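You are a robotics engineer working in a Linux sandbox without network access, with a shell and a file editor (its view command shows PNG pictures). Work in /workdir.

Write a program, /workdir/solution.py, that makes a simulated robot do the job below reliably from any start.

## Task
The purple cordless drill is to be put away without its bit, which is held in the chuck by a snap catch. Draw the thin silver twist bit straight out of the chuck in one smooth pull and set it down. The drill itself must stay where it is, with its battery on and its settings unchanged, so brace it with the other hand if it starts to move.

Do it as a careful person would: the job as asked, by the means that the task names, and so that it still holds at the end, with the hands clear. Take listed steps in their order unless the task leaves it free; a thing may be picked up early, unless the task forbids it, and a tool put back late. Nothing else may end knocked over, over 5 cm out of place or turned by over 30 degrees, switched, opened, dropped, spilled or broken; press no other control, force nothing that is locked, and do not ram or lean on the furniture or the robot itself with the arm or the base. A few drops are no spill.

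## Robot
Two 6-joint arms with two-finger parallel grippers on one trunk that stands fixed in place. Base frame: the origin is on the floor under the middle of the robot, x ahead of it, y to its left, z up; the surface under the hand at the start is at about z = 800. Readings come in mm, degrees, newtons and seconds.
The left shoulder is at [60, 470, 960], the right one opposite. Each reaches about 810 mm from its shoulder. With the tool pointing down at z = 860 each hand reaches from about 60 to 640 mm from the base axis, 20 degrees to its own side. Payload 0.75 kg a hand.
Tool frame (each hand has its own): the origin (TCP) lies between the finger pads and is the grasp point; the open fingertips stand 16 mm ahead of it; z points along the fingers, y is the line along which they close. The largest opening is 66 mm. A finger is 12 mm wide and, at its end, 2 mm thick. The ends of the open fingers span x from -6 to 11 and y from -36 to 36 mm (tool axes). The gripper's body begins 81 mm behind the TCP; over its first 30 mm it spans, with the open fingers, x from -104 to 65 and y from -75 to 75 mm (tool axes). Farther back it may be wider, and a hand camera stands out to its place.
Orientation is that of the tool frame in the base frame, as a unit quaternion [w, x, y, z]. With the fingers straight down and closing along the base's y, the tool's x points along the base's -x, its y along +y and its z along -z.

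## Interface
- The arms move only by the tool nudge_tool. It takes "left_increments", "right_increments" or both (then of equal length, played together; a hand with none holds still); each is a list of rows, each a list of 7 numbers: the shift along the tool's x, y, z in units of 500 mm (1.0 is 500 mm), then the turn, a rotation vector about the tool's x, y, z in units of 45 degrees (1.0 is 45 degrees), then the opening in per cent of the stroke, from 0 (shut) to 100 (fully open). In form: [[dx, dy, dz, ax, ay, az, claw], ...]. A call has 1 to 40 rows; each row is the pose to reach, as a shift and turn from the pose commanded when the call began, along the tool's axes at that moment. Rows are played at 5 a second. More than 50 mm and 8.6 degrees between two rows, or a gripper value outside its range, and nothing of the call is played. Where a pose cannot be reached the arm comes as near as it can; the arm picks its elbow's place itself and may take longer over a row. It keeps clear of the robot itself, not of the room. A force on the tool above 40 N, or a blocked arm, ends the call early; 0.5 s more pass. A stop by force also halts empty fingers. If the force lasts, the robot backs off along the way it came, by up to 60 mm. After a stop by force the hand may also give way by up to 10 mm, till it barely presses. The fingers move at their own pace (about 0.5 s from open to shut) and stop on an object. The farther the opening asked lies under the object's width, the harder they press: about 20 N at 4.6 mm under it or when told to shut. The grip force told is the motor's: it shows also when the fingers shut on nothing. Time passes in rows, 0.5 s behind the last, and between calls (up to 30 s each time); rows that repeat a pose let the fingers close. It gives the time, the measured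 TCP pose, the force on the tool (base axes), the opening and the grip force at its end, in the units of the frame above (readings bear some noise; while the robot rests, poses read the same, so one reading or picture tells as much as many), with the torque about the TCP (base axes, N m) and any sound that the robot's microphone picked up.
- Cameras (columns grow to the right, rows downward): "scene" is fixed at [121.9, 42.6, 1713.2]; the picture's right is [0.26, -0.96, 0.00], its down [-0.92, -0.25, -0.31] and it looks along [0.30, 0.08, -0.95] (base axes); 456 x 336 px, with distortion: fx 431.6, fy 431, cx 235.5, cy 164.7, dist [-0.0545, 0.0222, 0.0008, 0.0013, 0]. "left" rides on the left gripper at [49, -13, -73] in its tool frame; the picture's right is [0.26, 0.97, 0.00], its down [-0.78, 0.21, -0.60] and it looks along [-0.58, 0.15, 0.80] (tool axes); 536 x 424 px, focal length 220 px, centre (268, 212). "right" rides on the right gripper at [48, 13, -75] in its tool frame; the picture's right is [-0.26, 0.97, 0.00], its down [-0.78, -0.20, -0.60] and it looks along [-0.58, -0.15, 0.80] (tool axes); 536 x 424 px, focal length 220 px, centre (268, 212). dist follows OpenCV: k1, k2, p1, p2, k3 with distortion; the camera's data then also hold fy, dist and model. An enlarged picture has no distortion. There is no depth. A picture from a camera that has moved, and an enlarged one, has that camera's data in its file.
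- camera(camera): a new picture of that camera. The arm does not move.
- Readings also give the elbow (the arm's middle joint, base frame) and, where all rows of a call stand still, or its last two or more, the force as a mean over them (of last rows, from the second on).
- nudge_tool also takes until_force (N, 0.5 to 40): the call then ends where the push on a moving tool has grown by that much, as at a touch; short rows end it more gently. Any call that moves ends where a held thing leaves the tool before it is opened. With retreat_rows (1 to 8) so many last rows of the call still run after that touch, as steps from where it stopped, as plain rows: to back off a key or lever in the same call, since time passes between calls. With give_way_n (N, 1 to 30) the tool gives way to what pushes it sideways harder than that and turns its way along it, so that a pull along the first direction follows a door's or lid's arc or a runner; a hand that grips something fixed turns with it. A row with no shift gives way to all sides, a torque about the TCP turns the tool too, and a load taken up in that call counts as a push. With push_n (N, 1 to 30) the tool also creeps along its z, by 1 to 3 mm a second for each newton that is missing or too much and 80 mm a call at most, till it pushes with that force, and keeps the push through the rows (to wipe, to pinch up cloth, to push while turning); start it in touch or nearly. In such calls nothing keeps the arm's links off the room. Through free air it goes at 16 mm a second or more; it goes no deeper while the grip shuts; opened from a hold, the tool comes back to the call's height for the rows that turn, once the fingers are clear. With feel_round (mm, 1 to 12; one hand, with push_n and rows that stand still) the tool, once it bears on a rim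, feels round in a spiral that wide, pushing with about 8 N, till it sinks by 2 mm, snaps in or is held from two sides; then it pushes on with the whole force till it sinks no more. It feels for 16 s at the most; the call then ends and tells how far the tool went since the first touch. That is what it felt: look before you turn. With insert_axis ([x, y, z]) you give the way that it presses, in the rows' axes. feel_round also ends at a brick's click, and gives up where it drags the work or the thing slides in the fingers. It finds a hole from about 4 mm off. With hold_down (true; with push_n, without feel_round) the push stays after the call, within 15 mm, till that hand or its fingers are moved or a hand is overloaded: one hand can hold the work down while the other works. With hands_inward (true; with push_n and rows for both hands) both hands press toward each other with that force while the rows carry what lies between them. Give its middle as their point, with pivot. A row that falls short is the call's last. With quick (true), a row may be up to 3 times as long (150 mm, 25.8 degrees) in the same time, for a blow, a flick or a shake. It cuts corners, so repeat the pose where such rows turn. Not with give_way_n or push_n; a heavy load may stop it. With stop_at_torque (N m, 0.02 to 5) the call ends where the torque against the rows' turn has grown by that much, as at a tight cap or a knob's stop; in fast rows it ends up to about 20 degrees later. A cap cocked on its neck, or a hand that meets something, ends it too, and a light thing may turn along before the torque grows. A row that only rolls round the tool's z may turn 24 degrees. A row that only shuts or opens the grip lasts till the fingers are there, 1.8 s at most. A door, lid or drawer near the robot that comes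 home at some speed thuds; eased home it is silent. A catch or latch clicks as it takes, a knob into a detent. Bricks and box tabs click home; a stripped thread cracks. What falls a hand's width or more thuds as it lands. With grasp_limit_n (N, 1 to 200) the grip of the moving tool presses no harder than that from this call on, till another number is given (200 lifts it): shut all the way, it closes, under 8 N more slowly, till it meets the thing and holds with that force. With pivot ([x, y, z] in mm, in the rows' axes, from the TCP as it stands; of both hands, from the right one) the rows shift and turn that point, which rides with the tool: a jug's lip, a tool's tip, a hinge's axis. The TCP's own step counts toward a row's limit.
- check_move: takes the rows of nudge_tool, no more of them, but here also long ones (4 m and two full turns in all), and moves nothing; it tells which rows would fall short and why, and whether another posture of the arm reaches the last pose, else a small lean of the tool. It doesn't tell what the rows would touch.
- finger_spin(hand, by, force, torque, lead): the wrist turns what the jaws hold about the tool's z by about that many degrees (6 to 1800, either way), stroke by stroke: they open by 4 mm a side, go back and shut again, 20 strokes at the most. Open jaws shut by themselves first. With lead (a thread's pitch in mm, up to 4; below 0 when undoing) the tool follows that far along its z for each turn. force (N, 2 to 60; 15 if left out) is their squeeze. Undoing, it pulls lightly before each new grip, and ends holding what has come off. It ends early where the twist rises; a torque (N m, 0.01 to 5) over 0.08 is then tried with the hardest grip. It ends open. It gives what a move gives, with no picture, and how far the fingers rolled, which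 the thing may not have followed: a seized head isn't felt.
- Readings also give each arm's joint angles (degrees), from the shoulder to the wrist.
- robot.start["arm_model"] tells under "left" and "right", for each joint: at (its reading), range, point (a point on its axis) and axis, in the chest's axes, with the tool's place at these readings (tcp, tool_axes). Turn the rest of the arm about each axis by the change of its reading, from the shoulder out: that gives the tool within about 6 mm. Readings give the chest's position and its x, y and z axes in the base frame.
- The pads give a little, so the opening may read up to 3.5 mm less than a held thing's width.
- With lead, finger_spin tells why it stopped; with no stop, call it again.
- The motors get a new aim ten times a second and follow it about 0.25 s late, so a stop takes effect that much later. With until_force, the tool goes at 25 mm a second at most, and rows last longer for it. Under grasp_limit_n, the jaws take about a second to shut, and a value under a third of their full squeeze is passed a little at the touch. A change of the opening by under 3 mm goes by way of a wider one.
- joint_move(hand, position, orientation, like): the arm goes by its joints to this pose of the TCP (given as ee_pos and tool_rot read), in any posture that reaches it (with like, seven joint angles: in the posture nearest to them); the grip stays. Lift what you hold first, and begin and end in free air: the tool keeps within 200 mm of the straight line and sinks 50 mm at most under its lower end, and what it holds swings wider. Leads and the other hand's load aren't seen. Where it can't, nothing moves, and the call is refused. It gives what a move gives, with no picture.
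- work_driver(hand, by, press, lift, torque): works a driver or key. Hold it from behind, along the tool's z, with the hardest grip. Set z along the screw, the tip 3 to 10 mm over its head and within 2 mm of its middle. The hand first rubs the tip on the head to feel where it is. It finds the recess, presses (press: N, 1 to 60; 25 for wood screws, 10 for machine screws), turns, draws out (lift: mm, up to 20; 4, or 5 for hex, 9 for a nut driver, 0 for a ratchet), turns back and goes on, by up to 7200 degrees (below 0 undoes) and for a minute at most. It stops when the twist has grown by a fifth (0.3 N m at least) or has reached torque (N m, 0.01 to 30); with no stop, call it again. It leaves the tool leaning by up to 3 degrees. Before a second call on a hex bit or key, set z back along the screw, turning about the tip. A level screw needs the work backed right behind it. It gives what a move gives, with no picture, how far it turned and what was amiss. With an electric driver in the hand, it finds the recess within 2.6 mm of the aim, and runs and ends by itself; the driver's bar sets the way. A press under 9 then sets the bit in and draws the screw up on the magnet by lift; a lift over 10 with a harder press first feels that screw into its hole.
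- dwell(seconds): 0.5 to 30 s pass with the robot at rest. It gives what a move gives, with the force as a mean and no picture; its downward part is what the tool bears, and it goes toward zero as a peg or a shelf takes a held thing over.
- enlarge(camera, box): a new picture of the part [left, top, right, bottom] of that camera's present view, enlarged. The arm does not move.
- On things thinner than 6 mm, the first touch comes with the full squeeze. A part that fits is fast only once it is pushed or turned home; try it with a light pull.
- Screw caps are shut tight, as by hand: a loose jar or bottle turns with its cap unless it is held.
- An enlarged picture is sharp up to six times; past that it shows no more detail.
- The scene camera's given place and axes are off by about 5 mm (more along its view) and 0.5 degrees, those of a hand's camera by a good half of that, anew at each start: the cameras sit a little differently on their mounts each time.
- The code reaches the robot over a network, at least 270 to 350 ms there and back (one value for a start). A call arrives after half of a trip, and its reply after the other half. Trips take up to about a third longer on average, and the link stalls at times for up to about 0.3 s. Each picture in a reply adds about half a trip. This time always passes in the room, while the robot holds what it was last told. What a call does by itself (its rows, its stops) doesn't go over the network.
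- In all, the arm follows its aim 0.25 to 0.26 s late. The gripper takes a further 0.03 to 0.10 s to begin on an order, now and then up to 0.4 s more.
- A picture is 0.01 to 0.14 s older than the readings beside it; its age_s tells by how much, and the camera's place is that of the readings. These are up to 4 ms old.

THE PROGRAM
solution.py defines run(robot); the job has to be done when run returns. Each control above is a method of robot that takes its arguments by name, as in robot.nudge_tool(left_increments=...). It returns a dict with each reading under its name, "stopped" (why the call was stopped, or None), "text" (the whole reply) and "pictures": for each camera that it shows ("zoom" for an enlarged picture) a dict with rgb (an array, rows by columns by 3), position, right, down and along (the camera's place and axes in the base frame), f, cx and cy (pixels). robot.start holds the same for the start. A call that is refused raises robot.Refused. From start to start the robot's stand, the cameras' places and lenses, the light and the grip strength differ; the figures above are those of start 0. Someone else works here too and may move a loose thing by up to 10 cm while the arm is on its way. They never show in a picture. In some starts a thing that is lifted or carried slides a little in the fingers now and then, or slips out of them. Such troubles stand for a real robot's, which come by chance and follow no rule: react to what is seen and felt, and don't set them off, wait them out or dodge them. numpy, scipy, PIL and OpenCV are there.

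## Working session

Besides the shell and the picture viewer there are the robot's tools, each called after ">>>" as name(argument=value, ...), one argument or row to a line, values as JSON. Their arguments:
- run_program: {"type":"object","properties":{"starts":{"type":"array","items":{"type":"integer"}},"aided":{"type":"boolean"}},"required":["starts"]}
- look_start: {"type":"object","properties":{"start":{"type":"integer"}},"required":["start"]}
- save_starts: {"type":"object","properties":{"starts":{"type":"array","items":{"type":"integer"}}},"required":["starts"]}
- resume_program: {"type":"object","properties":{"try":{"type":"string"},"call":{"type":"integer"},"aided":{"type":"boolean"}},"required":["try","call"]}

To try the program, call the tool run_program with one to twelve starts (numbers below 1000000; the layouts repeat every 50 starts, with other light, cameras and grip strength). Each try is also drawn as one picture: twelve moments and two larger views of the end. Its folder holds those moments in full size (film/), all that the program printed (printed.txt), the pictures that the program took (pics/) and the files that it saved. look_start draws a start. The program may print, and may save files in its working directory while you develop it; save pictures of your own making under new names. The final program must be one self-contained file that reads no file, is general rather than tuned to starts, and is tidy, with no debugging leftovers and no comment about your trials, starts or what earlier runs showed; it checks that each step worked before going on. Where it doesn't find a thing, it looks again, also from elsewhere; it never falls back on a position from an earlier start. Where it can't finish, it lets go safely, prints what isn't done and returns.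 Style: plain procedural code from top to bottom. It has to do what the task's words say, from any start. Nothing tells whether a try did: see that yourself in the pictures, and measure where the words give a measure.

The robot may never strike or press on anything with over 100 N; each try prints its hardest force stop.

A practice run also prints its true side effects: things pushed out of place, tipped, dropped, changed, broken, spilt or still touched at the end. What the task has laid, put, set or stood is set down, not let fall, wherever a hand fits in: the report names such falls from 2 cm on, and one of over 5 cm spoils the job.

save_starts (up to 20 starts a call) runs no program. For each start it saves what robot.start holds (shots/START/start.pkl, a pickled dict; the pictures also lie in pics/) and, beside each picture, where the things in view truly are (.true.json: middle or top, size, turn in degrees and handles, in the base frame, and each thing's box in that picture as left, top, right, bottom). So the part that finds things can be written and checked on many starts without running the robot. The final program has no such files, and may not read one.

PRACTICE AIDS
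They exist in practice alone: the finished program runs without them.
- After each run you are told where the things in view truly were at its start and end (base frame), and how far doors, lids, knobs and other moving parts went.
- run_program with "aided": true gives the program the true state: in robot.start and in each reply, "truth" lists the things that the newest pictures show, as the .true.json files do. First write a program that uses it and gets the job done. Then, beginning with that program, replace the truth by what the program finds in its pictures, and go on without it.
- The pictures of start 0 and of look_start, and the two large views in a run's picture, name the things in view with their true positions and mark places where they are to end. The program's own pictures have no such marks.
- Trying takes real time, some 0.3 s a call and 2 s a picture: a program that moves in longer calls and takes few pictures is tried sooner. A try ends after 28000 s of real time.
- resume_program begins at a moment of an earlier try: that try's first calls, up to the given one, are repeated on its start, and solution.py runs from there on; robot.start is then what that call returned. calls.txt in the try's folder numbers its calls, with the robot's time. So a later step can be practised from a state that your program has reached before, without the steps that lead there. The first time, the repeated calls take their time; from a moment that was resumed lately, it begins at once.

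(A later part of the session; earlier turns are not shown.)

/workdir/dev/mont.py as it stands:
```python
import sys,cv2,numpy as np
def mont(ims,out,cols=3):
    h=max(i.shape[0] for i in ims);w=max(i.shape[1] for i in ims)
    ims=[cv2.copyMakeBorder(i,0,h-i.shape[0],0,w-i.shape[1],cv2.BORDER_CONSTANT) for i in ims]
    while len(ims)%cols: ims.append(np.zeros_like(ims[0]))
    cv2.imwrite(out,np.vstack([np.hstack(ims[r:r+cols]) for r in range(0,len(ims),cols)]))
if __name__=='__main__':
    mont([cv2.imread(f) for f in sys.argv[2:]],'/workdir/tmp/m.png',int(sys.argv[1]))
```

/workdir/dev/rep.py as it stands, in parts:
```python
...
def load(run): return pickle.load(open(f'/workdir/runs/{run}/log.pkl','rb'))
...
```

```bash
cd /workdir/dev; cat p1_find.py p2_fit.py
```

```text
# Finding the drill and a bare spot from afar

def purple_of(pic):
    r, g, b = np.moveaxis(cv2.GaussianBlur(pic["rgb"].astype(np.float32), (0, 0), 0.6) + 8, 2, 0)
    return np.clip((np.minimum(r, b) / g - 1.02) / 0.14, 0, 1) * np.clip((b / r - 0.66) / 0.1, 0, 1)


def drill_shifted(before, after, nose):
    """Whether purple shows near the drill where it did not before; an arm in the way hides some but adds none."""
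    old = cv2.dilate((purple_of(before) > 0.3).astype(np.float32), np.ones((5, 5)))
    new = cv2.erode((purple_of(after) > 0.8) * (1 - old), np.ones((2, 2)))
    span = np.arange(-300, 301, 4)
    area = sample(new, project(after, grid(nose[0] + span, nose[1] + span, [TABLE + 80])[:, :, 0])).sum() * 16
    if area > 0: print('new purple', round(float(area))) #DBG
    return area > 200


def drill_pattern():
    """Points of the drill seen from above (toward the battery, across, height) and their weights as purple."""
    purple = [grid([48, 58, 68, 78, 88], [-10, 0, 10], [74]),  # handle
              grid([102], [-24, -8, 8, 24], [95]),  # foot
              grid([152, 162], [-28, -10, 10, 28], [108])]  # battery
    other = [grid([45, 60, 75], [-42, -30, 30, 42], [62]),  # beside the handle
             grid([124, 136], [-24, 0, 24], [116]),  # grey band
             grid([-16, -4, 8], [-10, 10], [172]),  # chuck
             grid([184], [-24, 0, 24], [80]), grid([135, 160], [-54, 54], [80])]  # round the battery
    purple, other = (np.vstack([g.reshape(-1, 3) for g in part]) for part in (purple, other))
    weights = np.r_[np.full(len(purple), 1 / len(purple)), np.full(len(other), -1.5 / len(other))]
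    return np.vstack([purple, other]) - [68, 0, 0], weights


def find_drill(pic):
    """The chuck's nose and the level direction from it to the battery, or None."""
    purple = purple_of(pic)
    points, weights = drill_pattern()

    def best_of(handles, yaws):
        best = (-np.inf, None, None)
        for yaw in yaws:
            placed = handles[:, None] + Rotation.from_rotvec(UP * yaw).apply(points)
            score = sample(purple, project(pic, placed)) @ weights
            if score.max() > best[0]:
                best = (score.max(), handles[score.argmax()], yaw)
        return best

    places = grid(np.arange(150, 850, 7), np.arange(-600, 600, 7), [TABLE])[:, :, 0]
    places = places[sample(purple, project(pic, places + 74 * UP)) > 0.5]
    if len(places) == 0:
        return None
    score, handle, yaw = best_of(places, np.radians(np.arange(0, 360, 6)))
    near = np.arange(-8, 8.1, 1.0)
    score, handle, yaw = best_of(handle + grid(near, near, [0]).reshape(-1, 3), yaw + np.radians(near))
    if score < 0.88: print('drill score', round(float(score), 2)) #DBG
    if score < 0.75:
        return None
    toward = np.array([np.cos(yaw), np.sin(yaw), 0.0])
    return handle - 75 * toward + NOSE_HEIGHT * UP, toward


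def from_drill(points, nose, toward):
    """The level distance of points from the drill's middle line."""
    along = np.clip((points - nose) @ toward, -30, 140)
    return np.linalg.norm((points - nose - along[..., None] * toward)[..., :2], axis=-1)


def map_table(pic, nose, toward):
    """Places on the table round the drill and how far the table is bare round each."""
    span = np.arange(-460, 461, MAP_CELL)
    places = grid(nose[0] + span, nose[1] + span, [TABLE])[:, :, 0]
    uv = project(pic, places)
    top = np.log(cv2.GaussianBlur(sample(pic["rgb"].astype(np.float32), uv), (0, 0), 1.5) + 8)
    ring = inside(pic, uv) & (np.abs(from_drill(places, nose, toward) - 95) < 35)
    if not ring.any():
        return places, np.zeros(ring.shape, np.float32)
    odd = top - np.median(top[ring], axis=0)
    light = odd.mean(axis=2).astype(np.float32)
    edge = np.hypot(cv2.Sobel(light, cv2.CV_32F, 1, 0), cv2.Sobel(light, cv2.CV_32F, 0, 1)) / 8
    bare = (np.abs(odd - light[..., None]).max(axis=2) < 0.09) & (np.abs(light) < 0.45) & (edge < 0.04)
    room = cv2.distanceTransform((bare & inside(pic, uv)).astype(np.uint8), cv2.DIST_L2, 5) * MAP_CELL
    patches = cv2.connectedComponents((room > 8).astype(np.uint8))[1]
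    return places, room * np.isin(patches, patches[ring & (room > 20)])


def find_spot(table, nose, toward, shoulder):
    """A bare spot of the table on this shoulder's side, with room for the hand beside the drill, or None."""
    places, room = table
    reach = np.linalg.norm((places - shoulder)[..., :2], axis=-1)
    wrists = places + (shoulder - places) * (100 / np.maximum(reach, 100))[..., None]
    clearance = np.minimum(from_drill(places, nose, toward), from_drill(wrists, nose, toward))
    aside = (places[..., 1] - nose[1]) * np.sign(shoulder[1])
    allowed = (room > 40) & (clearance > 120) & (aside > 110) & (reach > 280) & (reach < 500)
    if not allowed.any():
        return None
    merit = np.minimum(room, 85) + 0.5 * np.minimum(clearance, 160) - 0.1 * np.linalg.norm(places - nose, axis=-1)
    return places[allowed][merit[allowed].argmax()]


def either_side(image, distance, axis):
    return np.stack([np.roll(image, distance, axis), np.roll(image, -distance, axis)])


def find_bit(pic, around, radius, table=None):
    """The middle and direction of the bit, a short grey line on the warm table near a place, or None.

    With a map of the table, only places that were bare count.
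    """
    red, green, blue = np.moveaxis(np.log(cv2.GaussianBlur(pic["rgb"].astype(np.float32), (0, 0), 0.6) + 20), 2, 0)
    hue_and_light = np.dstack([blue - red, green / 3])
    span = np.arange(-radius - 60, radius + 61, 1.5)
    offsets = grid(span, span)
    best, found = 0.05, None
    DBG['bit'] = 0 #DBG
    for yaw in np.radians(np.arange(0, 180, 4)):
        way = np.array([np.cos(yaw), np.sin(yaw), 0.0])
        places = [*around[:2], TABLE + 2] + offsets @ [way, np.cross(UP, way)]
        uv = project(pic, places)
        counts = inside(pic, uv) & (np.linalg.norm(offsets, axis=-1) < radius)
        if table:
            counts &= sample(table[1], (places - table[0][0, 0])[..., 1::-1] / MAP_CELL) > 0
        if not counts.any():
            return None
        top = sample(hue_and_light, uv)
        odd = np.abs(top - np.median(top[counts], axis=0)).max(axis=2)
        grey, odd = cv2.blur(top[..., 0], (3, 18)), cv2.blur(odd, (3, 18))
        ridge = (grey - either_side(grey, 5, 1).max(axis=0)) * (either_side(odd, 6, 1).max(axis=0) < 0.14)
        halves, beyond = either_side(ridge, 9, 0), either_side(ridge, 29, 0)
        score = (halves.min(axis=0) + halves.mean(axis=0) / 2 - beyond.max(axis=0).clip(0)) / 1.5 * counts
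        DBG['bit'] = max(DBG['bit'], score.max()) #DBG
        if score.max() > best:
            best, found = score.max(), (places.reshape(-1, 3)[score.argmax()], way)
    return found


def drill_clearance(points, nose, toward):
    """The least distance of any of the points from the drill."""
    local = (points - [*nose[:2], TABLE]) @ np.column_stack([toward, np.cross(UP, toward), UP])
    return min(np.linalg.norm(local - np.clip(local, [start, -half, 0], [end, half, top]), axis=1).min()
               for start, end, half, top in DRILL_BOXES)


def pick_axes(middle, way, nose, toward, shoulder):
    """Tool axes to pinch a lying bit, as upright and as square to it as the drill and the arm's reach allow, or None."""
    body = grid(np.linspace(-104, 70, 9), np.linspace(-75, 75, 7), [-125, -97]).reshape(-1, 3)
    fingers = np.linspace([[0, -20, 0], [0, 20, 0]], [[0, -65, -97], [0, 65, -97]], 6).reshape(-1, 3)
    usual = pitched(unit((middle - shoulder) * [1, 1, 0]), 90)
    best, found = np.inf, None
    for flip, skew, lean, roll in grid([0, 180], range(-45, 46, 15), range(-35, 1, 7), [-8, 0, 8]).reshape(-1, 4):
        axes = frame(-UP, way) @ Rotation.from_euler("ZYX", [flip + skew, lean, roll], degrees=True).as_matrix()
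        clearance = drill_clearance(middle + np.vstack([body, fingers]) @ axes.T, nose, toward)
        turn = np.degrees(Rotation.from_matrix(usual.T @ axes).magnitude())
        stretch = np.linalg.norm(middle - 310 * axes[:, 2] + 140 * UP - shoulder)
        cost = abs(lean) + abs(skew) + 3 * abs(roll) + turn / 4 - 3 * min(clearance, 30)
        if clearance > 15 and turn < 140 and stretch < 585 and cost < best:
            best, found = cost, axes
            DBG['pick'] = (flip, skew, lean, roll, clearance, turn) #DBG
    return found

DBG = {} #DBG

# Fitting outlines in a hand camera's picture; places are in the tool frame

def shade(pic, blur):
    return cv2.GaussianBlur(np.sqrt(pic["rgb"].astype(np.float32).mean(axis=2)), (0, 0), blur)


def outline_pixels(pic, outline):
    """Pixels of an outline and its normals there, which point to the brighter side."""
    points, tangents, outward = outline
    uv = project(pic, points)
    t = project(pic, points + 0.1 * tangents) - uv
    n = np.column_stack([t[:, 1], -t[:, 0]]) / np.linalg.norm(t, axis=1)[:, None]
    return uv, n * np.sign(((project(pic, points + 0.1 * outward) - uv) * n).sum(axis=1))[:, None]


def best_shift(pic, outlines, span):
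    """Slides each outline over the picture; gives the best score, that outline's index and its shift in pixels."""
    k = 150.0 / pic["f"]
    small = cv2.GaussianBlur(cv2.resize(shade(pic, 0.5 / k), None, fx=k, fy=k), (0, 0), 0.7)
    s = int(span * k)
    gx, gy = (np.pad(cv2.Sobel(small, cv2.CV_32F, a, 1 - a) / 8, 2 * s + 1) for a in (1, 0))
    best = (-np.inf, 0, np.zeros(2))
    for i, outline in enumerate(outlines):
        uv, normals = outline_pixels(pic, outline)
        score = np.zeros((2 * s + 1, 2 * s + 1), np.float32)
        for (u, v), n in zip(np.round((uv + 0.5) * k - 0.5).astype(int) + s + 1, normals.astype(np.float32)):
            if 0 <= u < gx.shape[1] - 2 * s and 0 <= v < gx.shape[0] - 2 * s:
                x, y = gx[v:v + 2 * s + 1, u:u + 2 * s + 1], gy[v:v + 2 * s + 1, u:u + 2 * s + 1]
                score += np.sqrt(np.clip(x * n[0] + y * n[1] - np.abs(x * n[1] - y * n[0]), 0, 1.5))
        v, u = np.unravel_index(score.argmax(), score.shape)
        if score[v, u] > best[0]:
            best = (score[v, u], i, np.array([u - s, v - s]) / k)
    return best


def fit_outline(pic, outline_at, x, prior):
    """Moves the parameters x till the outline lies on edges; gives them and the share of it that does."""
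    image = shade(pic, 0.9)
    px = pic["f"] / 220.0
    for reach in (5, 4, 3, 2, 1.5, 1.5):
        uv, n = outline_pixels(pic, outline_at(x))
        steps = np.arange(-reach * px - 1, reach * px + 1.01, 0.25)
        across = uv[:, None] + n[:, None] * steps[:, None]
        side = np.column_stack([-n[:, 1], n[:, 0]])[:, None]
        profile = np.mean([sample(image, across + side * o) for o in (-2, -1, 0, 1, 2)], axis=0)
        rise, steps = profile[:, 8:] - profile[:, :-8], steps[4:-4]
        at = np.argmax(rise * np.exp(-0.5 * (steps / (reach * px)) ** 2), axis=1)
        strength = rise[np.arange(len(at)), at] * inside(pic, uv)
        seen = strength > 0.15
        edge = uv + n * steps[at, None]

        def misfit(y):
            return np.r_[((project(pic, outline_at(y)[0]) - edge) * n).sum(axis=1) * seen / px, prior(y)]

        r = misfit(x)
        slopes = np.column_stack([(misfit(x + 1e-3 * e) - r) * 1e3 for e in np.eye(len(x))])
        step = np.zeros(len(x))
        for _ in range(8):
            weight = 1 / np.sqrt(1 + ((r + slopes @ step) * 4 / reach) ** 2)
            weight[:len(seen)] *= np.clip(strength, 0.3, 1)
            weight[len(seen):] = 1
            step = -np.linalg.lstsq(slopes * weight[:, None], r * weight, rcond=None)[0]
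        x = x + step
    fitting = seen & (np.abs(misfit(x)[:len(seen)]) < 0.7)
    return x, fitting.sum() / max(inside(pic, uv).sum(), 0.7 * len(seen))


def shifted(pic, point, shift):
    """The point at the same depth that shows so many pixels away."""
    depth = (point - pic["position"]) @ pic["along"]
    return point + (pic["right"] * shift[0] + pic["down"] * shift[1]) * depth / pic["f"]


def finger_outline(width, offset):
    points, tangents, outward = [], [], []
    for s in (-1, 1):
        y = s * width / 2
        near, far = np.array([8.7, y, 16.0]), np.array([-1.2, y, 16.1])
        back = near + [0, 2.1 * s, 0]
        for a, b, out in ((near, far, [0, -s, 0]), (far, far + [-10.3, 2.8 * s, -30], [0, -s, 0]),
                          (back, back + [5.1, 10.2 * s, -25], [1, 0, 0.6])):
            for f in np.linspace(0.15, 0.85, 8):
                points.append(a + f * (b - a) + offset)
                tangents.append(unit(b - a))
                outward.append(out)
    return np.array(points), np.array(tangents), np.array(outward, float)


def find_fingers(pic, width):
    """How far from their given place the fingers show, in the tool frame, and how well they fit."""
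    tip = np.array([4.0, 0, 16])
    guesses = [unit(tip - pic["position"]) * d for d in np.arange(-12, 12.1, 1.5)]
    _, i, shift = best_shift(pic, [finger_outline(width, g) for g in guesses], 0.12 * pic["f"])
    x = shifted(pic, tip + guesses[i], shift) - tip
    return fit_outline(pic, lambda y: finger_outline(width, y), x, lambda y: y * 0.01)


def chuck_outline(nose, axis, eye):
    """Sides and rims of the chuck's cone and sleeve."""
    height = (eye - nose) @ axis
    u = eye - nose - height * axis
    distance = np.linalg.norm(u)
    u = u / distance
    v = np.cross(axis, u)
    points, tangents, outward = [], [], []
    sides = [(-22.3, 21.5, -8.7, 16.1, 6), (-44.3, 22.3, -22.3, 21.7, 13)]
    rims = [(-8.7, 16.1, [-72, -64, -56, -48, 48, 56, 64, 72]), (-22.3, 21.5, np.linspace(-60, 60, 12))]
    for ta, ra, tb, rb, count in sides:
        slope = (rb - ra) / (tb - ta)
        c = np.clip((ra + slope * (height - ta)) / distance, -0.99, 0.99)
        f = np.linspace(0.12, 0.88, count)[:, None]
        for s in (-1, 1):
            e = c * u + s * np.sqrt(1 - c * c) * v
            points.append(nose + axis * (ta + f * (tb - ta)) + e * (ra + f * (rb - ra)))
            tangents.append(np.tile(axis + slope * e, (count, 1)))
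            outward.append(np.tile(e, (count, 1)))
    for t, r, angles in rims:
        a = np.radians(angles)[:, None]
        e = np.cos(a) * u + np.sin(a) * v
        points.append(nose + axis * t + e * r)
        tangents.append(np.cos(a) * v - np.sin(a) * u)
        outward.append(np.tile(axis, (len(a), 1)))
    return np.vstack(points), np.vstack(tangents), np.vstack(outward)


def sleeve_contrast(pic, nose, axis):
    """How much darker the sleeve is than what lies beside it, on the side where that is less."""
    side = unit(np.cross(axis, nose - pic["position"]))
    rows = nose + axis * np.linspace(-32, -24, 5)[:, None, None]
    uv = project(pic, rows + side * np.array([-27, -16, 16, 27])[:, None])
    level = np.median(sample(shade(pic, 1.0), np.clip(uv, 1, np.array(pic["rgb"].shape[1::-1]) - 2)), axis=0)
    return min(level[0] - level[1], level[3] - level[2])


def find_chuck(pic, nose, axis, doubt, sideways=0):
    """The chuck's nose and axis, sought within the doubt of a guess and so much farther to the sides, or None."""
    eye = pic["position"]
    side = unit(np.cross(axis, nose - eye))
    ahead = np.cross(side, axis)
    distance = np.linalg.norm(nose - eye)
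    scales = np.exp(np.linspace(-1, 1, 2 * round(doubt / distance / 0.035) + 1) * doubt / distance)
    best, first = -np.inf, None
    for offset in np.arange(-sideways, sideways + 1, 40):
        guesses = [(eye + (nose + side * offset - eye) * k, lean) for k in scales for lean in (-0.09, 0, 0.09)]
        outlines = [chuck_outline(n, unit(axis + side * lean), eye) for n, lean in guesses]
        score, i, shift = best_shift(pic, outlines, 1.3 * doubt / distance * pic["f"])
        if score > best:
            best, first = score, np.r_[shifted(pic, guesses[i][0] - 22 * axis, shift) + 22 * axis, guesses[i][1], 0]

    def axis_at(y):
        return unit(axis + side * y[3] + ahead * y[4])

    x, share = fit_outline(pic, lambda y: chuck_outline(y[:3], axis_at(y), eye), first,
                           lambda y: np.r_[(y[:3] - first[:3]) * 0.02, y[3:] * [1, 6]])
    contrast = sleeve_contrast(pic, x[:3], axis_at(x))
    DBG.update(fit=(x[:3], axis_at(x), share, contrast)) #DBG
    if share > 0.65 and contrast > 1.5 and abs((x[:3] - nose) @ ahead) < doubt + 10:
        return x[:3], axis_at(x)
    return None
```

```bash
cd /workdir/dev; cat p3_move.py p9_dbg.py; cat ov2.py; cat rep.py; python3 ov2.py 050 pull 0
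```

```text
# Moving and looking. The dict s holds the robot, its last readings, each hand's aim, opening and camera mount,
# and where the bit is: "in the chuck", "left" or "right" for a hand, "fallen", "out of reach" or "set down".

def pose(s, hand):
    w, x, y, z = s["now"][hand + "_tool_rot"]
    return np.array(s["now"][hand + "_ee_pos"], float), Rotation.from_quat([x, y, z, w]).as_matrix()


def width(s, hand):
    return s["now"][hand + "_gripper_width"]


def shoulder(s, hand):
    start = s["robot"].start
    return np.array(start["arm_model"][hand]["point"][1]) + start["chest position"]


def heading(s, hand, point):
    """The level direction from a shoulder to a point. A hand that keeps to it never has to roll its forearm."""
    return unit((point - shoulder(s, hand)) * [1, 1, 0])


def take_note(s, hand, reply, aim, may_stop=False):
    """Keeps what a move has told, and raises Trouble where it lost the bit or was stopped unexpectedly."""
    s["now"] = reply
    s["aim"][hand] = pose(s, hand) if reply["stopped"] else aim
    dbg_move(s, hand) #DBG
    if s["bit"] == hand and slipped(s):
        s["bit"] = "fallen"
        raise Trouble("the bit slipped out of the fingers")
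    if reply["stopped"] and not may_stop:
        raise Trouble(reply["stopped"])


def slipped(s):
    return "left the tool" in (s["now"]["stopped"] or "")


def follow(s, hand, poses, may_stop=False, **options):
    """Plays one row for each pose."""
    place, axes = s["aim"][hand]
    rows = [[*(axes.T @ (p - place) / 500), *(Rotation.from_matrix(axes.T @ a).as_rotvec(degrees=True) / 45),
             s["opening"][hand]] for p, a in poses]
    reply = s["robot"].nudge_tool(**{hand + "_increments": np.array(rows, float).tolist()}, **options)
    take_note(s, hand, reply, poses[-1], may_stop)


def move(s, hand, place, axes=None, step=35, hold=1, **options):
    """Moves the aim along a straight line, so many mm a row, and holds it for some rows."""
    start, turned = s["aim"][hand]
    turn = np.zeros(3) if axes is None else Rotation.from_matrix(turned.T @ axes).as_rotvec()
    count = int(np.clip(np.ceil(max(np.linalg.norm(place - start) / step, np.linalg.norm(turn) / 0.12)), 1, 40 - hold))
    shares = np.r_[np.arange(1, count + 1) / count, np.ones(hold)]
    poses = [(start + (place - start) * f, turned @ Rotation.from_rotvec(turn * f).as_matrix()) for f in shares]
    follow(s, hand, poses, **options)


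def settle(s, hand, place, axes, corrections=0):
    """Brings the measured pose to the wanted one by aiming beyond it as far as the soft arm trails.

    The shoulder sticks and then slips, so errors in height are corrected by half and small ones not at all.
    """
    for k in range(corrections + 1):
        at, turned = pose(s, hand)
        error = place - at
        if k > 0:
            error[2] *= 0.5 if abs(error[2]) > 3 else 0
            if np.linalg.norm(error) < 1.0 and abs(error @ axes[:, 2]) < 0.6:
                return
        aim, aimed = s["aim"][hand]
        move(s, hand, aim + error, axes @ turned.T @ aimed, step=12, hold=3)


def pitch_of(axes):
    return -np.degrees(np.arcsin(np.clip(axes[2, 2], -1, 1)))


def swing_to(s, hand, place, axes):
    """Goes by the joints, which takes the wrist through its stretched posture without a flip."""
    x, y, z, w = Rotation.from_matrix(axes).as_quat().tolist()
    like = [s["now"][hand + "_joint angles"][0], 15.0, 0.0, 100.0, 0.0, float(pitch_of(axes)) - 30, 0.0]
    reply = s["robot"].joint_move(hand=hand, position=place.tolist(), orientation=[w, x, y, z], like=like)
    take_note(s, hand, reply, (place, axes))


def swing(s, hand, place, pitch):
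    """Takes a hand to a place and pitch, in steps small enough for the joints' arcs to stay near the line."""
    start, first = s["aim"][hand][0], pitch_of(s["aim"][hand][1])
    count = max(1, int(np.ceil(abs(pitch - first) / 46)))
    for f in np.arange(1, count + 1) / count:
        between = start + (place - start) * f
        swing_to(s, hand, between, pitched(heading(s, hand, between), first + (pitch - first) * f))


def set_opening(s, hand, percent, rows=4):
    s["opening"][hand] = percent
    follow(s, hand, [s["aim"][hand]] * rows, may_stop=percent > 0)


def arm_at(model, angles):
    """The tool's place and turn and the joints' points and axes at these joint angles."""
    turn, shift, points, axes = np.eye(3), np.zeros(3), [], []
    for zero, point, axis, angle in zip(model["at"], np.array(model["point"]), np.array(model["axis"]), angles):
        points.append(turn @ point + shift)
        axes.append(turn @ axis)
        joint = Rotation.from_rotvec(axis * np.radians(angle - zero)).as_matrix()
        turn, shift = turn @ joint, shift + turn @ (point - joint @ point)
    return turn @ model["tcp"] + shift, turn, np.array(points), np.array(axes)


def straining(s, hand, force, wrist_lift=0.0):
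    """The aim at which the soft joints exert this force while the tool stays as it is.

    A wrist lift (degrees) raises the fingers on top of that.
    """
    model, angles = s["robot"].start["arm_model"][hand], np.array(s["now"][hand + "_joint angles"])
    place, turn, points, axes = arm_at(model, angles)
    bend = np.degrees(np.cross(axes, (place - points) / 1000) @ force / JOINT_STIFFNESS)
    bend[5] -= wrist_lift
    bent_place, bent_turn = arm_at(model, angles + bend)[:2]
    at, turned = pose(s, hand)
    return at + bent_place - place, bent_turn @ turn.T @ turned


def mount_of(s, hand):
    """A hand camera's place and axes in the tool frame."""
    pic = s["robot"].start["pictures"][hand]
    place, axes = pose(s, hand)
    return {"position": axes.T @ (pic["position"] - place), **{k: axes.T @ pic[k] for k in ("right", "down", "along")}}


def picture(s, camera):
    return s["robot"].camera(camera=camera)["pictures"][camera]


def table_view(s, place):
    """An enlarged picture of the table round a place from the scene camera, or None where that is out of view."""
    uv = project(s["scene"], place + grid([-170, 170], [-170, 170], [0]).reshape(-1, 3))
    low, high = np.clip([uv.min(axis=0), uv.max(axis=0)], 0, s["scene"]["rgb"].shape[1::-1]).astype(int)
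    if (high - low).min() < 40:
        return None
    return s["robot"].enlarge(camera="scene", box=np.r_[low, high].tolist())["pictures"]["zoom"]


def wide_view(s, hand):
    """A hand camera's whole picture, with the camera given in the tool frame."""
    pic = {**picture(s, hand), **s["mount"][hand]}
    dbg_pic(s, hand, pic) #DBG
    return pic


def close_view(s, hand):
    """An enlarged picture of what lies before the fingers, with the camera given in the tool frame."""
    pic = {**s["robot"].enlarge(camera=hand, box=FINGER_VIEW[hand])["pictures"]["zoom"], **s["mount"][hand]}
    dbg_pic(s, hand, pic) #DBG
    return pic


def calibrate(s, hand):
    """Corrects the camera's place by where it sees the open fingers."""
    for _ in range(3):
        offset, share = find_fingers(close_view(s, hand), width(s, hand))
        if share < 0.8: print(hand, 'fingers', offset, round(share, 2)) #DBG
        if share > 0.68:
            s["mount"][hand]["position"] -= offset
            return
        move(s, hand, s["aim"][hand][0] + 25 * UP)
    raise Trouble(f"the {hand} camera does not make out its fingers")


def sight_chuck(s, hand, nose, axis, from_afar=False):
    """The chuck's nose and axis as this hand sees them. Where they are not found it looks again from elsewhere."""
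    aim, aimed = s["aim"][hand]
    other_views = ([12, 0, -20], [12, 45, -20], [12, -45, -20]) if from_afar else ([0, 0, -15], [0, 0, -30])
    for step in (None, *other_views):
        if step:
            move(s, hand, aim + aimed @ step, hold=2)
        place, axes = pose(s, hand)
        guess = axes.T @ (nose - place), axes.T @ axis
        if from_afar:
            found = find_chuck(wide_view(s, hand), *guess, 35, sideways=80)
        else:
            found = find_chuck(close_view(s, hand), *guess, 15)
        dbg_fit(s, hand, found, *guess, from_afar) #DBG
        if found:
            return place + axes @ found[0], axes @ found[1]
    raise Trouble(f"the {hand} camera does not find the chuck")


import pickle, sys
np.set_printoptions(precision=1, suppress=True, linewidth=200)
LOG = []
def dbg_who():
    f = sys._getframe(2)
    while f.f_code.co_name in ('take_note', 'follow', 'move', 'settle', 'swing', 'swing_to', 'close_view', 'wide_view'): f = f.f_back
    return f.f_code.co_name
def dbg_move(s, h):
    r = s['now']; p, A = pose(s, h)
    LOG.append(('move', dbg_who(), h, s['aim'][h], {k: v for k, v in r.items() if k != 'pictures'}))
    if r['stopped'] and 'as was asked' not in r['stopped']: print('STOP', dbg_who(), r['stopped'][:90])
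def dbg_pic(s, h, pic):
    LOG.append(('pic', dbg_who(), h, {k: (v.copy() if hasattr(v, 'copy') else v) for k, v in pic.items()}, pose(s, h), None, width(s, h)))
def dbg_fit(s, h, found, n0, a0, far):
    n, a, share, contrast = DBG['fit']
    if not found or share < .75 or contrast < 3: print(h, 'chuck', 'ok' if found else 'REJ', far, round(share, 2), round(float(contrast), 1))
    LOG.append(('fit', dbg_who(), h, n, a, share, False, n0, a0, 50 if far else 12))
def dbg_save():
    pickle.dump(LOG, open('log.pkl', 'wb'))
DROP = False
def dbg_drop(s):
    if not DROP or DBG.get('dropped'): return
    DBG['dropped'] = 1
    rng = np.random.default_rng(int(abs(s['robot'].start['left_ee_pos'][0]) * 1000 + s['robot'].start['right_ee_pos'][2] * 10))
    p = s['aim']['left'][0]; h = heading(s, 'left', p)
    move(s, 'left', p - h * rng.uniform(0, 130) + np.cross(UP, h) * rng.uniform(-60, 60) - 20 * UP, hold=0)
    s['bit'] = 'fallen'
    set_opening(s, 'left', 30, rows=3)
    raise Trouble('test drop')
import sys,glob,os,cv2,numpy as np
from rep import load
from mont import mont
# ov2.py RUNPREFIX WHO INDEX [scale]: one picture of each run
ims=[]
for p in sorted(glob.glob(f'/workdir/runs/{sys.argv[1]}*')):
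    r=os.path.basename(p);P=[e for e in load(r) if e[0]=='pic' and e[1]==sys.argv[2]]
    if not P: continue
    e=P[int(sys.argv[3])];im=e[3]['rgb'][...,::-1].copy()
    cv2.putText(im,f'{r[4:]} w{e[6]}',(5,30),0,.9,(0,255,255),2)
    ims.append(cv2.resize(im,None,fx=.6,fy=.6,interpolation=cv2.INTER_AREA))
mont(ims,sys.argv[4] if len(sys.argv)>4 else '/workdir/tmp/m.png',4)
import pickle,sys,numpy as np
from scipy.spatial.transform import Rotation
np.set_printoptions(precision=1,suppress=True,linewidth=220)
def load(run): return pickle.load(open(f'/workdir/runs/{run}/log.pkl','rb'))
if __name__=='__main__':
    who=sys.argv[2:]
    for e in load(sys.argv[1]):
        if who and e[1] not in who and e[0] not in who: continue
        if e[0]=='move':
            _,w,h,(P,A),r=e;q=np.array(r[h+'_joint angles'])
            print(f"{r['time']:5.1f} {w[:8]:8} {h[0]}",np.array(r[h+'_ee_pos']),'e',r[h+'_ee_pos']-P,'F',np.round(r[h+'_wrist_force']).astype(int),'w',r[h+'_gripper_width'],r[h+'_gripper_force'],'q',np.round(q[3:6]).astype(int),r['stopped'] or '')
        elif e[0]=='fit':
            _,w,h,n,a,sh,br,n0,a0,d=e;print(f'      fit {h[0]}',n,'d',n-n0,np.degrees(a[1:]),round(sh,2),'braced' if br else '')
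```

View /workdir/tmp/m.png

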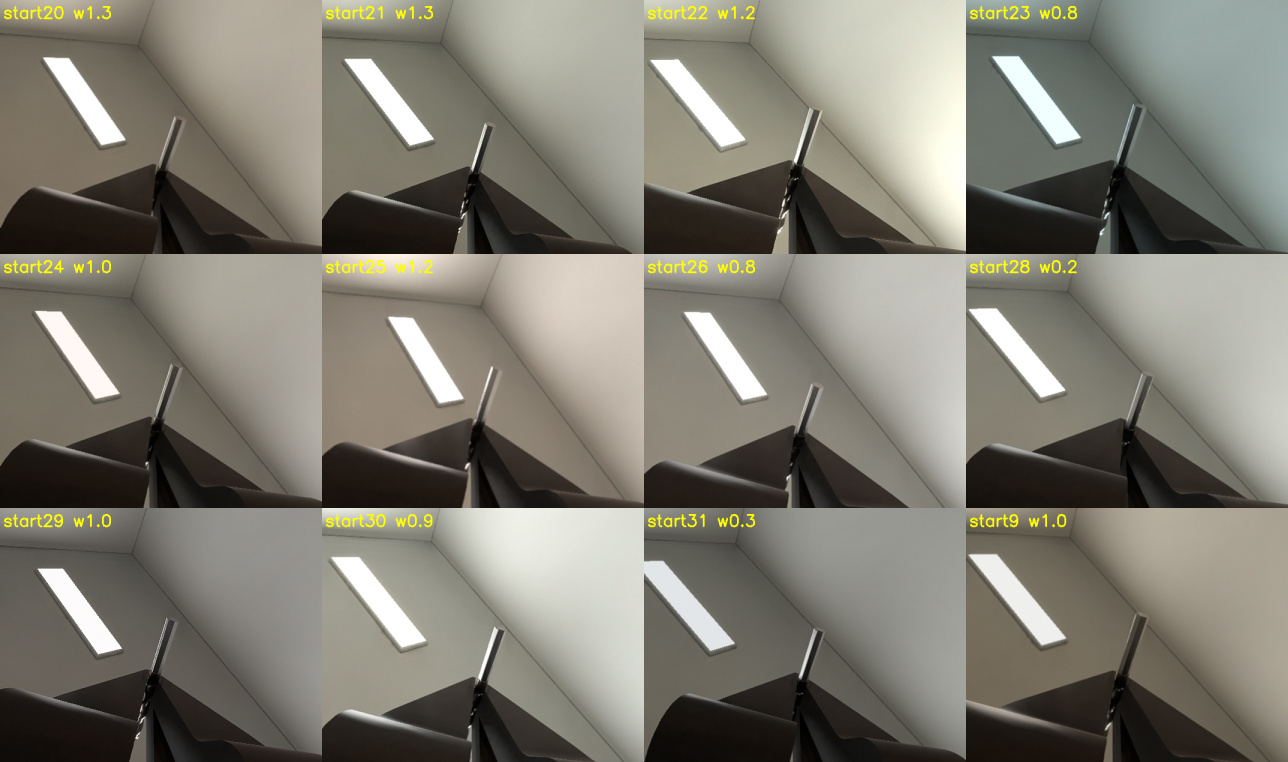

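```bash
cd /workdir/runs; for d in 050*; do echo $d; grep -E "pinch|pull|touch" $d/printed.txt | tr '\n' '|'; echo; done
```

```text
050_start20
pinch [ 0.5  0.4 -0.3] 1.1 34.0|pull True 99 1.3|touch 18.5 1.3|
050_start21
pinch [ 0.8  0.7 -0.2] 1.4 31.1|pull True 102 1.3|touch 16.4 1.3|
050_start22
pinch [-0.2  0.8 -0.1] 1.4 29.8|pull True 96 1.2|touch 17.7 1.2|
050_start23
pinch [ 0.8  1.2 -0.4] 0.9 32.9|pull True 96 0.8|touch 16.9 0.8|
050_start24
pinch [-1.  -0.   0.6] 1.2 32.8|pull True 95 1.0|touch 17.4 1.0|
050_start25
pinch [-0.6  0.1  0.1] 1.5 27.4|pull True 95 1.2|touch 16.8 1.2|
050_start26
pinch [2.2 0.9 0.2] 0.9 32.4|pull True 99 0.8|touch 17.9 0.8|
050_start28
pinch [ 1.  -0.3 -0.4] 1.4 23.0|pull True 93 0.2|touch 18.6 0.2|
050_start29
pinch [ 1.1  0.3 -0.2] 1.5 33.1|pull True 98 1.0|touch 18.6 1.0|
050_start30
pinch [0.6 0.4 1. ] 1.1 29.4|pull True 101 0.9|touch 16.6 0.9|
050_start31
pinch [1.  0.7 0.9] 1.2 23.1|pull True 94 0.3|touch 15.0 0.3|
050_start9
pinch [ 0.4 -0.4 -0.4] 1.4 32.9|pull True 102 1.0|touch 17.6 1.0|
```

```bash
cd /workdir/dev; cat > y1.py <<'E'
import sys,cv2,numpy as np
from rep import load
from mont import mont
ims=[]
for r in ['050_start28','050_start31','050_start21']:
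    L=load(r)
    for who in ('pinch','pull'):
        e=[e for e in L if e[0]=='pic' and e[1]==who][-1]
        im=e[3]['rgb'][...,::-1].astype(np.float32)
        im=(255*(im/255)**0.6).astype(np.uint8).copy()
        cv2.putText(im,f'{r[4:]} {who} w{e[6]}',(5,30),0,.9,(0,255,255),2)
        ims.append(im)
mont(ims,'/workdir/tmp/m.png',2)
E
python3 y1.py; python3 rep.py 050_start28 pinch pull set_open set_opening | tail -12;  python3 rep.py 050_start31 pinch pull set_opening | tail -12
```

```text
 57.0 set_open r [489.1 114.1 964.6] e [  0.    0.1 -11.7] F [0 1 4] w 43.8 23.0 q [ 71  -1 -35] 
 59.9 pinch    l [ 427.   166.2 1011.7] e [-1.5  1.9 -3.9] F [-7  8  4] w 66.2 0.0 q [136   0 -71] 
 62.1 pinch    l [ 450.7  145.1 1009. ] e [-2.   1.6 -4.9] F [-9  6  5] w 32.7 0.0 q [129   0 -68] 
 64.4 set_open l [ 452.2  145.4 1008.1] e [-0.5  1.9 -5.8] F [-5  6  3] w 1.4 23.0 q [129   0 -68] 
 66.3 pull     r [488.1 114.7 964.3] e [-3.2  5.7 31.6] F [ 2  5 17] w 43.8 23.7 q [ 71  -1 -36] 
 69.4 pull     l [ 456.   167.1 1098.6] e [  2.3  -2.6 -22.6] F [  0  -1 -11] w 0.2 23.0 q [128  -1 -68] 
 71.9 pull     r [488.2 114.5 964.5] e [ -0.9   0.5 -11.8] F [-4 -3  3] w 43.8 22.8 q [ 71  -1 -36] 
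 91.2 set_open l [352.3 396.9 818.9] e [-0.5 -1.2  0.3] F [ 0 -1  0] w 13.0 0.1 q [141   0  20] 
 92.7 set_open l [352.2 395.7 819.2] e [-0.6 -2.4  0.6] F [-2 -3  0] w 32.7 0.1 q [141   0  20] 
 95.9 set_open l [347.1 399.4 857. ] e [-5.7  1.3 -6.6] F [  3   0 -10] w 66.2 0.0 q [139   0  32] 
105.2 set_open r [488.3 114.6 964.6] e [ -0.8   0.6 -11.7] F [-4 -5  0] w 65.3 0.1 q [ 71  -1 -35] 
 60.2 pinch    l [462.8 137.1 995.3] e [-2.9  2.  -5.4] F [-11   8   5] w 33.1 0.0 q [127   0 -61] 
 61.9 pinch    l [463.1 136.9 995.4] e [-3.6  0.7 -5.3] F [-9  6  4] w 33.1 0.0 q [126   0 -61] 
 63.5 pinch    l [464.7 138.1 994.3] e [-2.6  0.6 -6.4] F [-8  6  4] w 33.1 0.1 q [126   0 -61] 
 65.2 pinch    l [464.9 138.  994.5] e [-1.5  0.4 -6.2] F [-7  4  5] w 33.1 0.1 q [126   0 -61] 
 67.7 set_open l [465.  137.6 994.3] e [-1.4  0.  -6.4] F [-2  2  1] w 1.2 23.1 q [126   0 -61] 
 69.5 pull     r [445.  144.  966.9] e [-2.1  4.3 31.9] F [ 5 10 17] w 43.7 23.1 q [ 71  -1 -35] 
 72.6 pull     l [ 473.   159.1 1086.1] e [  1.6  -2.2 -25. ] F [ -1  -1 -11] w 0.3 23.1 q [125  -1 -61] 
 75.0 pull     r [445.5 144.2 966.7] e [-0.9  0.1 -7.1] F [ -8 -12   4] w 43.7 23.4 q [ 71  -1 -35] 
 94.6 set_open l [340.  386.  815.4] e [-0.7 -1.2  0.4] F [-2 -1 -3] w 13.0 0.1 q [143   1  19] 
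 96.5 set_open l [339.3 382.8 815.9] e [-1.4 -4.4  0.9] F [-7 -5  2] w 31.4 0.0 q [143   1  19] 
100.2 set_open l [336.3 388.9 853.8] e [-4.4  1.7 -6.2] F [ 4 -3 -9] w 66.0 0.1 q [141   1  30] 
109.8 set_open r [445.4 144.9 966.2] e [-1.   0.8 -7.6] F [ 0  1 -1] w 65.5 0.1 q [ 70  -1 -35] 
```

View /workdir/tmp/m.png

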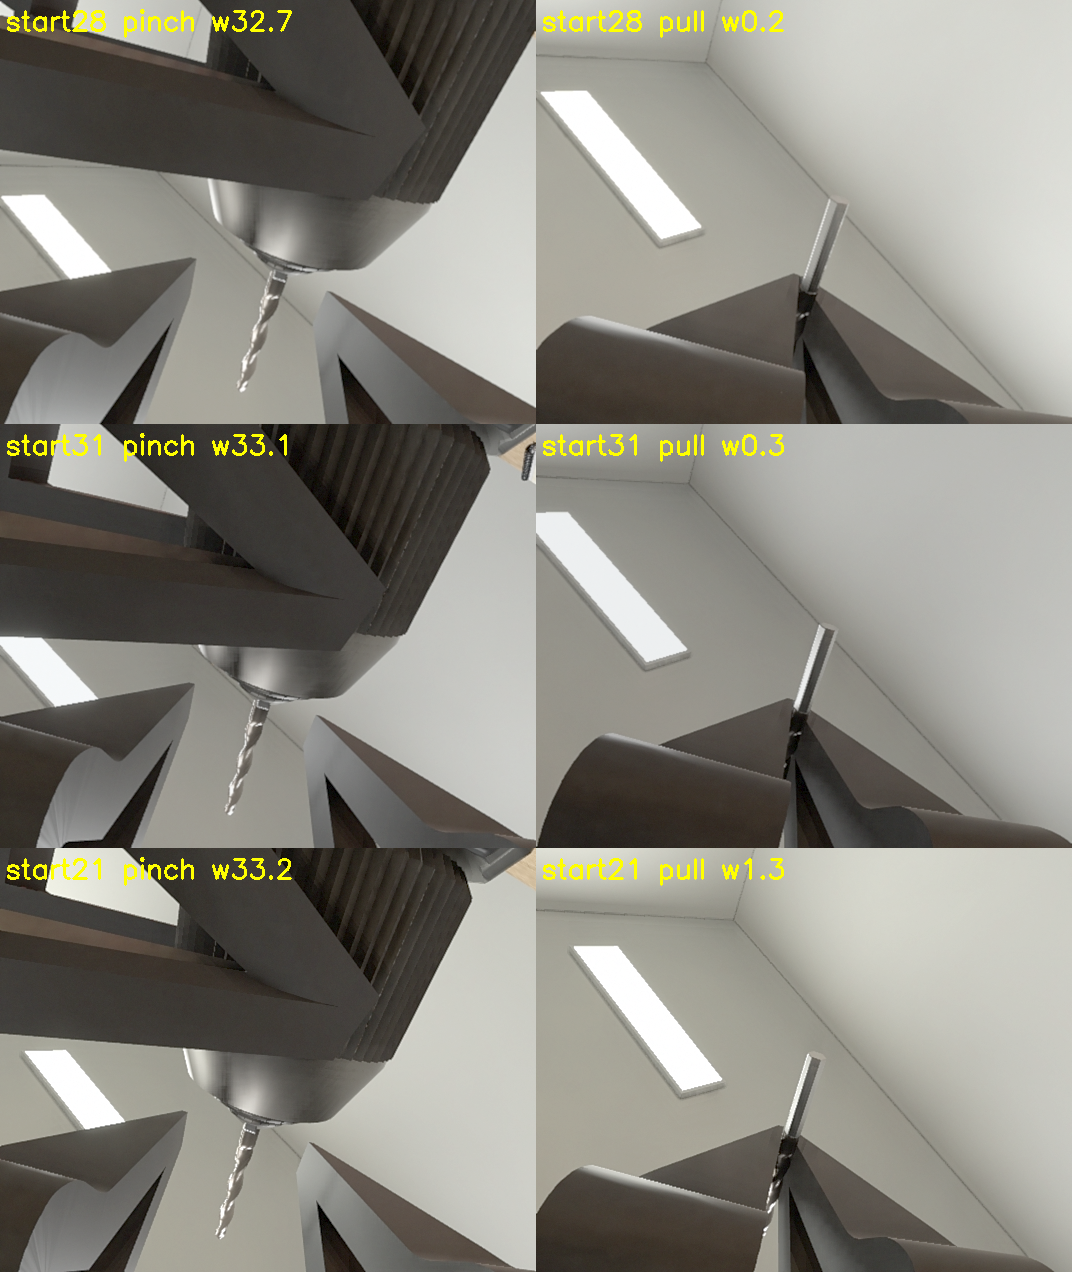

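```bash
cd /workdir/runs; ls; for d in *; do [ -f $d/printed.txt ] && { a=$(grep -E "^pinch|^pull" $d/printed.txt | tr '\n' '|'); [ -n "$a" ] && echo "$d $a"; }; done | tail -70
```

```text
002_start1
005_start5
006_start5
007_start5
008_start5
009_start5
010_start5
011_start5
012_start4
013_start1
014_start1
015_start1
016_start1
017_start1
018_start1
019_start4
020_start4
021_start0
021_start2
021_start3
022_start0
022_start2
022_start3
023_start3
024_start3
025_start3
026_start3
027_start3
028_start3
029_start3
030_start3
031_start3
032_start3
033_start3
034_start0
035_start0
036_start1
036_start10
036_start17
036_start27
036_start3
036_start8
037_start11
037_start12
037_start13
037_start14
037_start15
037_start16
037_start18
037_start19
037_start27
037_start6
037_start7
037_start9
038_start9
039_start9
040_start9
041_start9
042_start14
042_start16
042_start6
042_start9
043_start6
044_start14
045_start16
046_start6
047_start14
048_start6
049_start6
050_start20
050_start21
050_start22
050_start23
050_start24
050_start25
050_start26
050_start28
050_start29
050_start30
050_start31
050_start9
006_start5 pull t=13.8 left pos [ 462.9  111.8 1013.6] err [ 0.7  2.6 -2.4] rot err [0.6 0.2 0.6] F [-4.0, 5.3, -0.4] w 2.9 33.0 q [  61.   25.    0.  104. -109.   68.  146.] stop None|pull t=15.8 left pos [ 463.4  111.6 1013.3] err [ 1.1  1.4 -6.6] rot err [0.9 0.3 0.7] F [-1.9, 1.6, -3.0] w 2.9 33.5 q [  60.   25.    0.  104. -109.   67.  146.] stop None|pull t=18.0 left pos [ 463.9  111.5 1013.4] err [  1.6   0.3 -10.4] rot err [1.2 0.5 0.6] F [-0.3, -1.9, -5.3] w 2.9 33.3 q [  60.   25.    0.  104. -109.   67.  146.] stop None|pull t=20.0 left pos [ 464.2  111.5 1013.6] err [  1.9  -0.7 -14. ] rot err [1.4 0.8 0.4] F [4.7, -9.1, -7.9] w 2.9 32.8 q [  60.   25.    0.  104. -108.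   67.  145.] stop None|pull t=22.0 left pos [ 464.1  111.5 1013.6] err [  1.7  -1.6 -17.9] rot err [1.5 1.2 0.4] F [5.8, -12.5, -10.0] w 2.9 32.8 q [  60.   25.    0.  104. -108.   66.  145.] stop None|pull t=24.1 left pos [ 463.8  111.6 1013.7] err [  1.4  -2.5 -21.7] rot err [1.7 1.6 0.3] F [6.5, -13.7, -13.0] w 2.9 32.1 q [  60.   24.    0.  104. -108.   66.  144.] stop None|pull t=26.2 left pos [ 463.5  111.7 1013.8] err [  1.1  -3.4 -25.5] rot err [1.8 1.9 0.2] F [8.5, -16.5, -14.9] w 2.9 32.9 q [  60.   24.    0.  104. -107.   66.  144.] stop None|pull t=28.3 left pos [ 463.1  111.9 1013.9] err [  0.6  -4.2 -29.3] rot err [1.9 2.3 0.2] F [7.5, -13.8, -16.5] w 2.9 32.8 q [  60.   24.    0.  104. -107.   65.  144.] stop None|pull t=30.3 left pos [ 462.7  111.7 1014.2] err [ -0.1 -13.7 -65.8] rot err [ 3.3  4.1 -0.3] F [0.0, 0.5, 0.5] w 3.1 33.0 q [  60.   23.    0.  104. -106.   64.  141.] stop stopped in row 3 (left hand): the force on the tool passed its limit at 40 N (the readings are from after the stop); the commanded pose is now the measured one|
011_start5 pull t=24.0 left pos [ 467.1  118.8 1011.9] err [ -0.8  -1.2 -12.6] rot err [ 0.5  0.9 -0.3] F [-3.9, 1.6, -3.9] w 2.8 33.0 q [ 41.  21.   0. 123.   1. -63.   9.] stop None|pull t=25.9 left pos [ 467.9  118.6 1012.3] err [ -0.1  -2.9 -18.1] rot err [ 1.   1.3 -0.5] F [5.2, -5.4, -8.6] w 2.8 32.5 q [ 41.  20.   0. 123.   0. -62.   9.] stop None|pull t=27.6 left pos [ 467.9  118.6 1012.5] err [ -0.1  -4.4 -23.7] rot err [ 1.5  1.9 -0.5] F [5.7, -7.5, -12.2] w 2.8 33.3 q [ 41.  20.   0. 123.   1. -61.   9.] stop None|pull t=29.4 left pos [ 467.9  118.6 1012.6] err [ -0.2  -5.8 -29.4] rot err [ 2.1  2.3 -0.5] F [6.5, -10.0, -14.3] w 2.8 32.9 q [ 41.  19.   0. 123.   0. -60.   9.] stop None|pull t=31.2 left pos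 [ 467.7  118.6 1012.8] err [ -0.4  -7.3 -35. ] rot err [ 2.5  3.  -0.6] F [8.9, -11.6, -18.9] w 2.8 32.9 q [ 41.  19.   0. 123.   0. -58.   9.] stop None|pull t=33.0 left pos [ 468.1  120.1 1014. ] err [ -0.1  -7.3 -39.6] rot err [ 3.   3.4 -0.8] F [11.8, -15.2, -21.6] w 2.8 32.7 q [ 40.  18.   0. 123.  -0. -57.   9.] stop None|pull t=34.9 left pos [ 469.6  122.6 1015.9] err [  1.4  -6.2 -43.5] rot err [ 3.1  3.9 -0.4] F [12.2, -14.0, -22.6] w 2.8 33.2 q [ 40.  18.   0. 123.  -0. -56.  10.] stop None|pull t=36.8 left pos [ 470.4  124.9 1017.6] err [  2.1  -5.4 -47.7] rot err [ 3.4  4.4 -0.2] F [14.3, -12.9, -24.1] w 2.8 32.8 q [ 40.  17.   0. 123.  -0. -55.  10.] stop None|
013_start1 pull t=38.8 right pos [ 450.2   37.9 1000. ] err [  3.2  -4.2 -31.2] rot err [-1.8  2.3 -0.4] F [-8.9, -15.8, -7.7] w 2.8 30.8 q [ 52.  32.   0.  98.   0. -40.  -5.] stop None|pull t=40.9 right pos [ 452.1   39.1 1000.6] err [  5.1  -5.4 -40.3] rot err [-2.6  2.8 -0.7] F [-10.2, -17.6, -10.8] w 2.8 30.9 q [ 52.  31.   0.  97.   0. -38.  -5.] stop None|pull t=42.7 right pos [ 453.8   40.5 1001.2] err [  6.7  -6.5 -49.4] rot err [-3.6  3.2 -0.7] F [-9.4, -18.3, -14.2] w 2.8 31.2 q [ 52.  31.   0.  96.   1. -36.  -6.] stop None|pull t=44.6 right pos [ 456.1   42.3 1002.1] err [  8.9  -7.1 -58.2] rot err [-4.5  3.8 -0.8] F [-8.3, -17.8, -16.8] w 2.8 31.3 q [ 52.  31.   0.  95.   1. -34.  -6.] stop None|pull t=46.5 right pos [ 457.4   44.3 1003.3] err [ 10.1  -7.6 -66.7] rot err [-5.3  4.2 -1. ] F [-8.1, -18.1, -21.3] w 2.8 31.0 q [ 53.  31.   0.  94.   2. -32.  -7.] stop None|pull t=48.4 right pos [ 458.3   46.9 1004.6] err [ 10.9  -7.4 -75.1] rot err [-6.2  4.5 -1. ] F [-7.3, -18.0, -23.3] w 2.8 30.8 q [ 53.  31.   0.  93.   2. -31.  -8.] stop None|pull t=50.5 right pos [ 458.7   50.2 1007.3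] err [ 11.2  -6.6 -82.1] rot err [-7.   4.7 -1.1] F [-8.6, -20.1, -25.2] w 3.2 31.0 q [ 53.  31.   0.  92.   2. -29.  -8.] stop None|pull t=52.4 right pos [ 459.4   53.6 1009.9] err [ 11.8  -5.6 -89.2] rot err [-7.4  5.2 -0.9] F [-6.9, -17.7, -27.9] w 2.7 31.2 q [ 53.  31.   0.  91.   3. -27.  -8.] stop None|
036_start1 pinch [3.8 1.7 0.1] 1.7 30.4|pull True 97 1.4|
036_start10 pinch [4.9 0.9 0.5] 1.2 33.0|pull True 92 1.1|
036_start17 pinch [2.  0.8 0.1] 1.3 33.0|pull True 94 1.2|
036_start27 pinch [ 0.1 -0.1 -0.2] 1.3 25.1|pull True 101 0.8|
036_start3 pinch [ 1.5  0.4 -0.2] 1.1 33.5|pull True 98 1.0|
036_start8 pinch [0.7 0.4 0.7] 1.0 33.2|pull True 103 1.0|
037_start11 pinch [ 4.6  0.9 -1.2] 2.1 33.1|pinch [0.9 0.9 0.8] 1.2 33.8|pull True 97 0.9|
037_start12 pinch [ 0.1 -0.6  0.2] 1.1 33.1|pull True 95 1.0|
037_start13 pinch [ 0.1 -0.3  0.5] 1.1 33.1|pull True 97 1.0|
037_start14 pinch [ 0.4 -0.1 -0.2] 1.6 33.2|pull True 101 1.4|
037_start15 pinch [0.7 0.4 0.6] 1.1 31.4|pull True 100 1.0|
037_start16 pinch [2.2 1.5 0.7] 1.2 23.7|pull True 95 1.0|
037_start18 pinch [ 3.7  0.3 -1. ] 3.1 33.3|pinch [-0.2 -0.5  1.3] 1.3 33.1|pull True 93 1.0|
037_start19 pinch [0.6 0.7 0. ] 1.2 33.4|pull True 98 0.9|
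037_start27 pinch [ 0.3  0.3 -0.1] 1.2 25.1|pull True 101 1.3|
037_start6 pinch [ 0.5  0.3 -0.2] 1.5 33.1|pull True 93 0.9|
037_start7 pinch [3.2 0.2 0.5] 0.7 32.9|pinch [ 3.5  0.3 -2. ] 1.1 32.8|pull True 98 1.2|
037_start9 pinch [ 1.   0.6 -0.7] 1.7 33.1|pull True 91 0.0|
039_start9 pull True 102 0.6|pulled L [ 518.3  122.1 1101.6] [ 0 -2 -9] [ 37.2  19.1 110.1  -0.2 -58.6] w 0.6 R 969.9 3   |
040_start9 pull True 103 0.5|pulled L [ 517.9  123.1 1103.2] [ 1 -1 -9] [ 37.1  18.8 110.2  -0.1 -58.5] w 0.5 R 970.0 3   |
041_start9 pull True 101 1.3|pulled L [ 516.3  122.4 1100.2] [ 2 -3 -9] [ 37.   19.  110.6  -0.9 -59. ] w 1.3 R 970.1 2   |
042_start14 pinch [ 0.5 -0.5  0.5] 1.0 32.8|pull True 98 0.9|
042_start16 pinch [0.7 0.  0.8] 0.9 24.7|pinch [ 3.5  1.3 -2. ] 2.1 24.3|pinch [ 0.1 -0.9  0.2] 0.7 24.0|pinch [ 1.7  0.7 -1.2] 1.5 23.5|pull True 93 1.2|
042_start6 pinch [ 0.3 -0.1  0.4] 1.1 33.9|pull True 91 1.2|
042_start9 pinch [ 1.3 -0.2 -0.1] 1.2 33.3|pull True 102 0.9|
050_start20 pinch [ 0.5  0.4 -0.3] 1.1 34.0|pull True 99 1.3|
050_start21 pinch [ 0.8  0.7 -0.2] 1.4 31.1|pull True 102 1.3|
050_start22 pinch [-0.2  0.8 -0.1] 1.4 29.8|pull True 96 1.2|
050_start23 pinch [ 0.8  1.2 -0.4] 0.9 32.9|pull True 96 0.8|
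050_start24 pinch [-1.  -0.   0.6] 1.2 32.8|pull True 95 1.0|
050_start25 pinch [-0.6  0.1  0.1] 1.5 27.4|pull True 95 1.2|
050_start26 pinch [2.2 0.9 0.2] 0.9 32.4|pull True 99 0.8|
050_start28 pinch [ 1.  -0.3 -0.4] 1.4 23.0|pull True 93 0.2|
050_start29 pinch [ 1.1  0.3 -0.2] 1.5 33.1|pull True 98 1.0|
050_start30 pinch [0.6 0.4 1. ] 1.1 29.4|pull True 101 0.9|
050_start31 pinch [1.  0.7 0.9] 1.2 23.1|pull True 94 0.3|
050_start9 pinch [ 0.4 -0.4 -0.4] 1.4 32.9|pull True 102 1.0|
```

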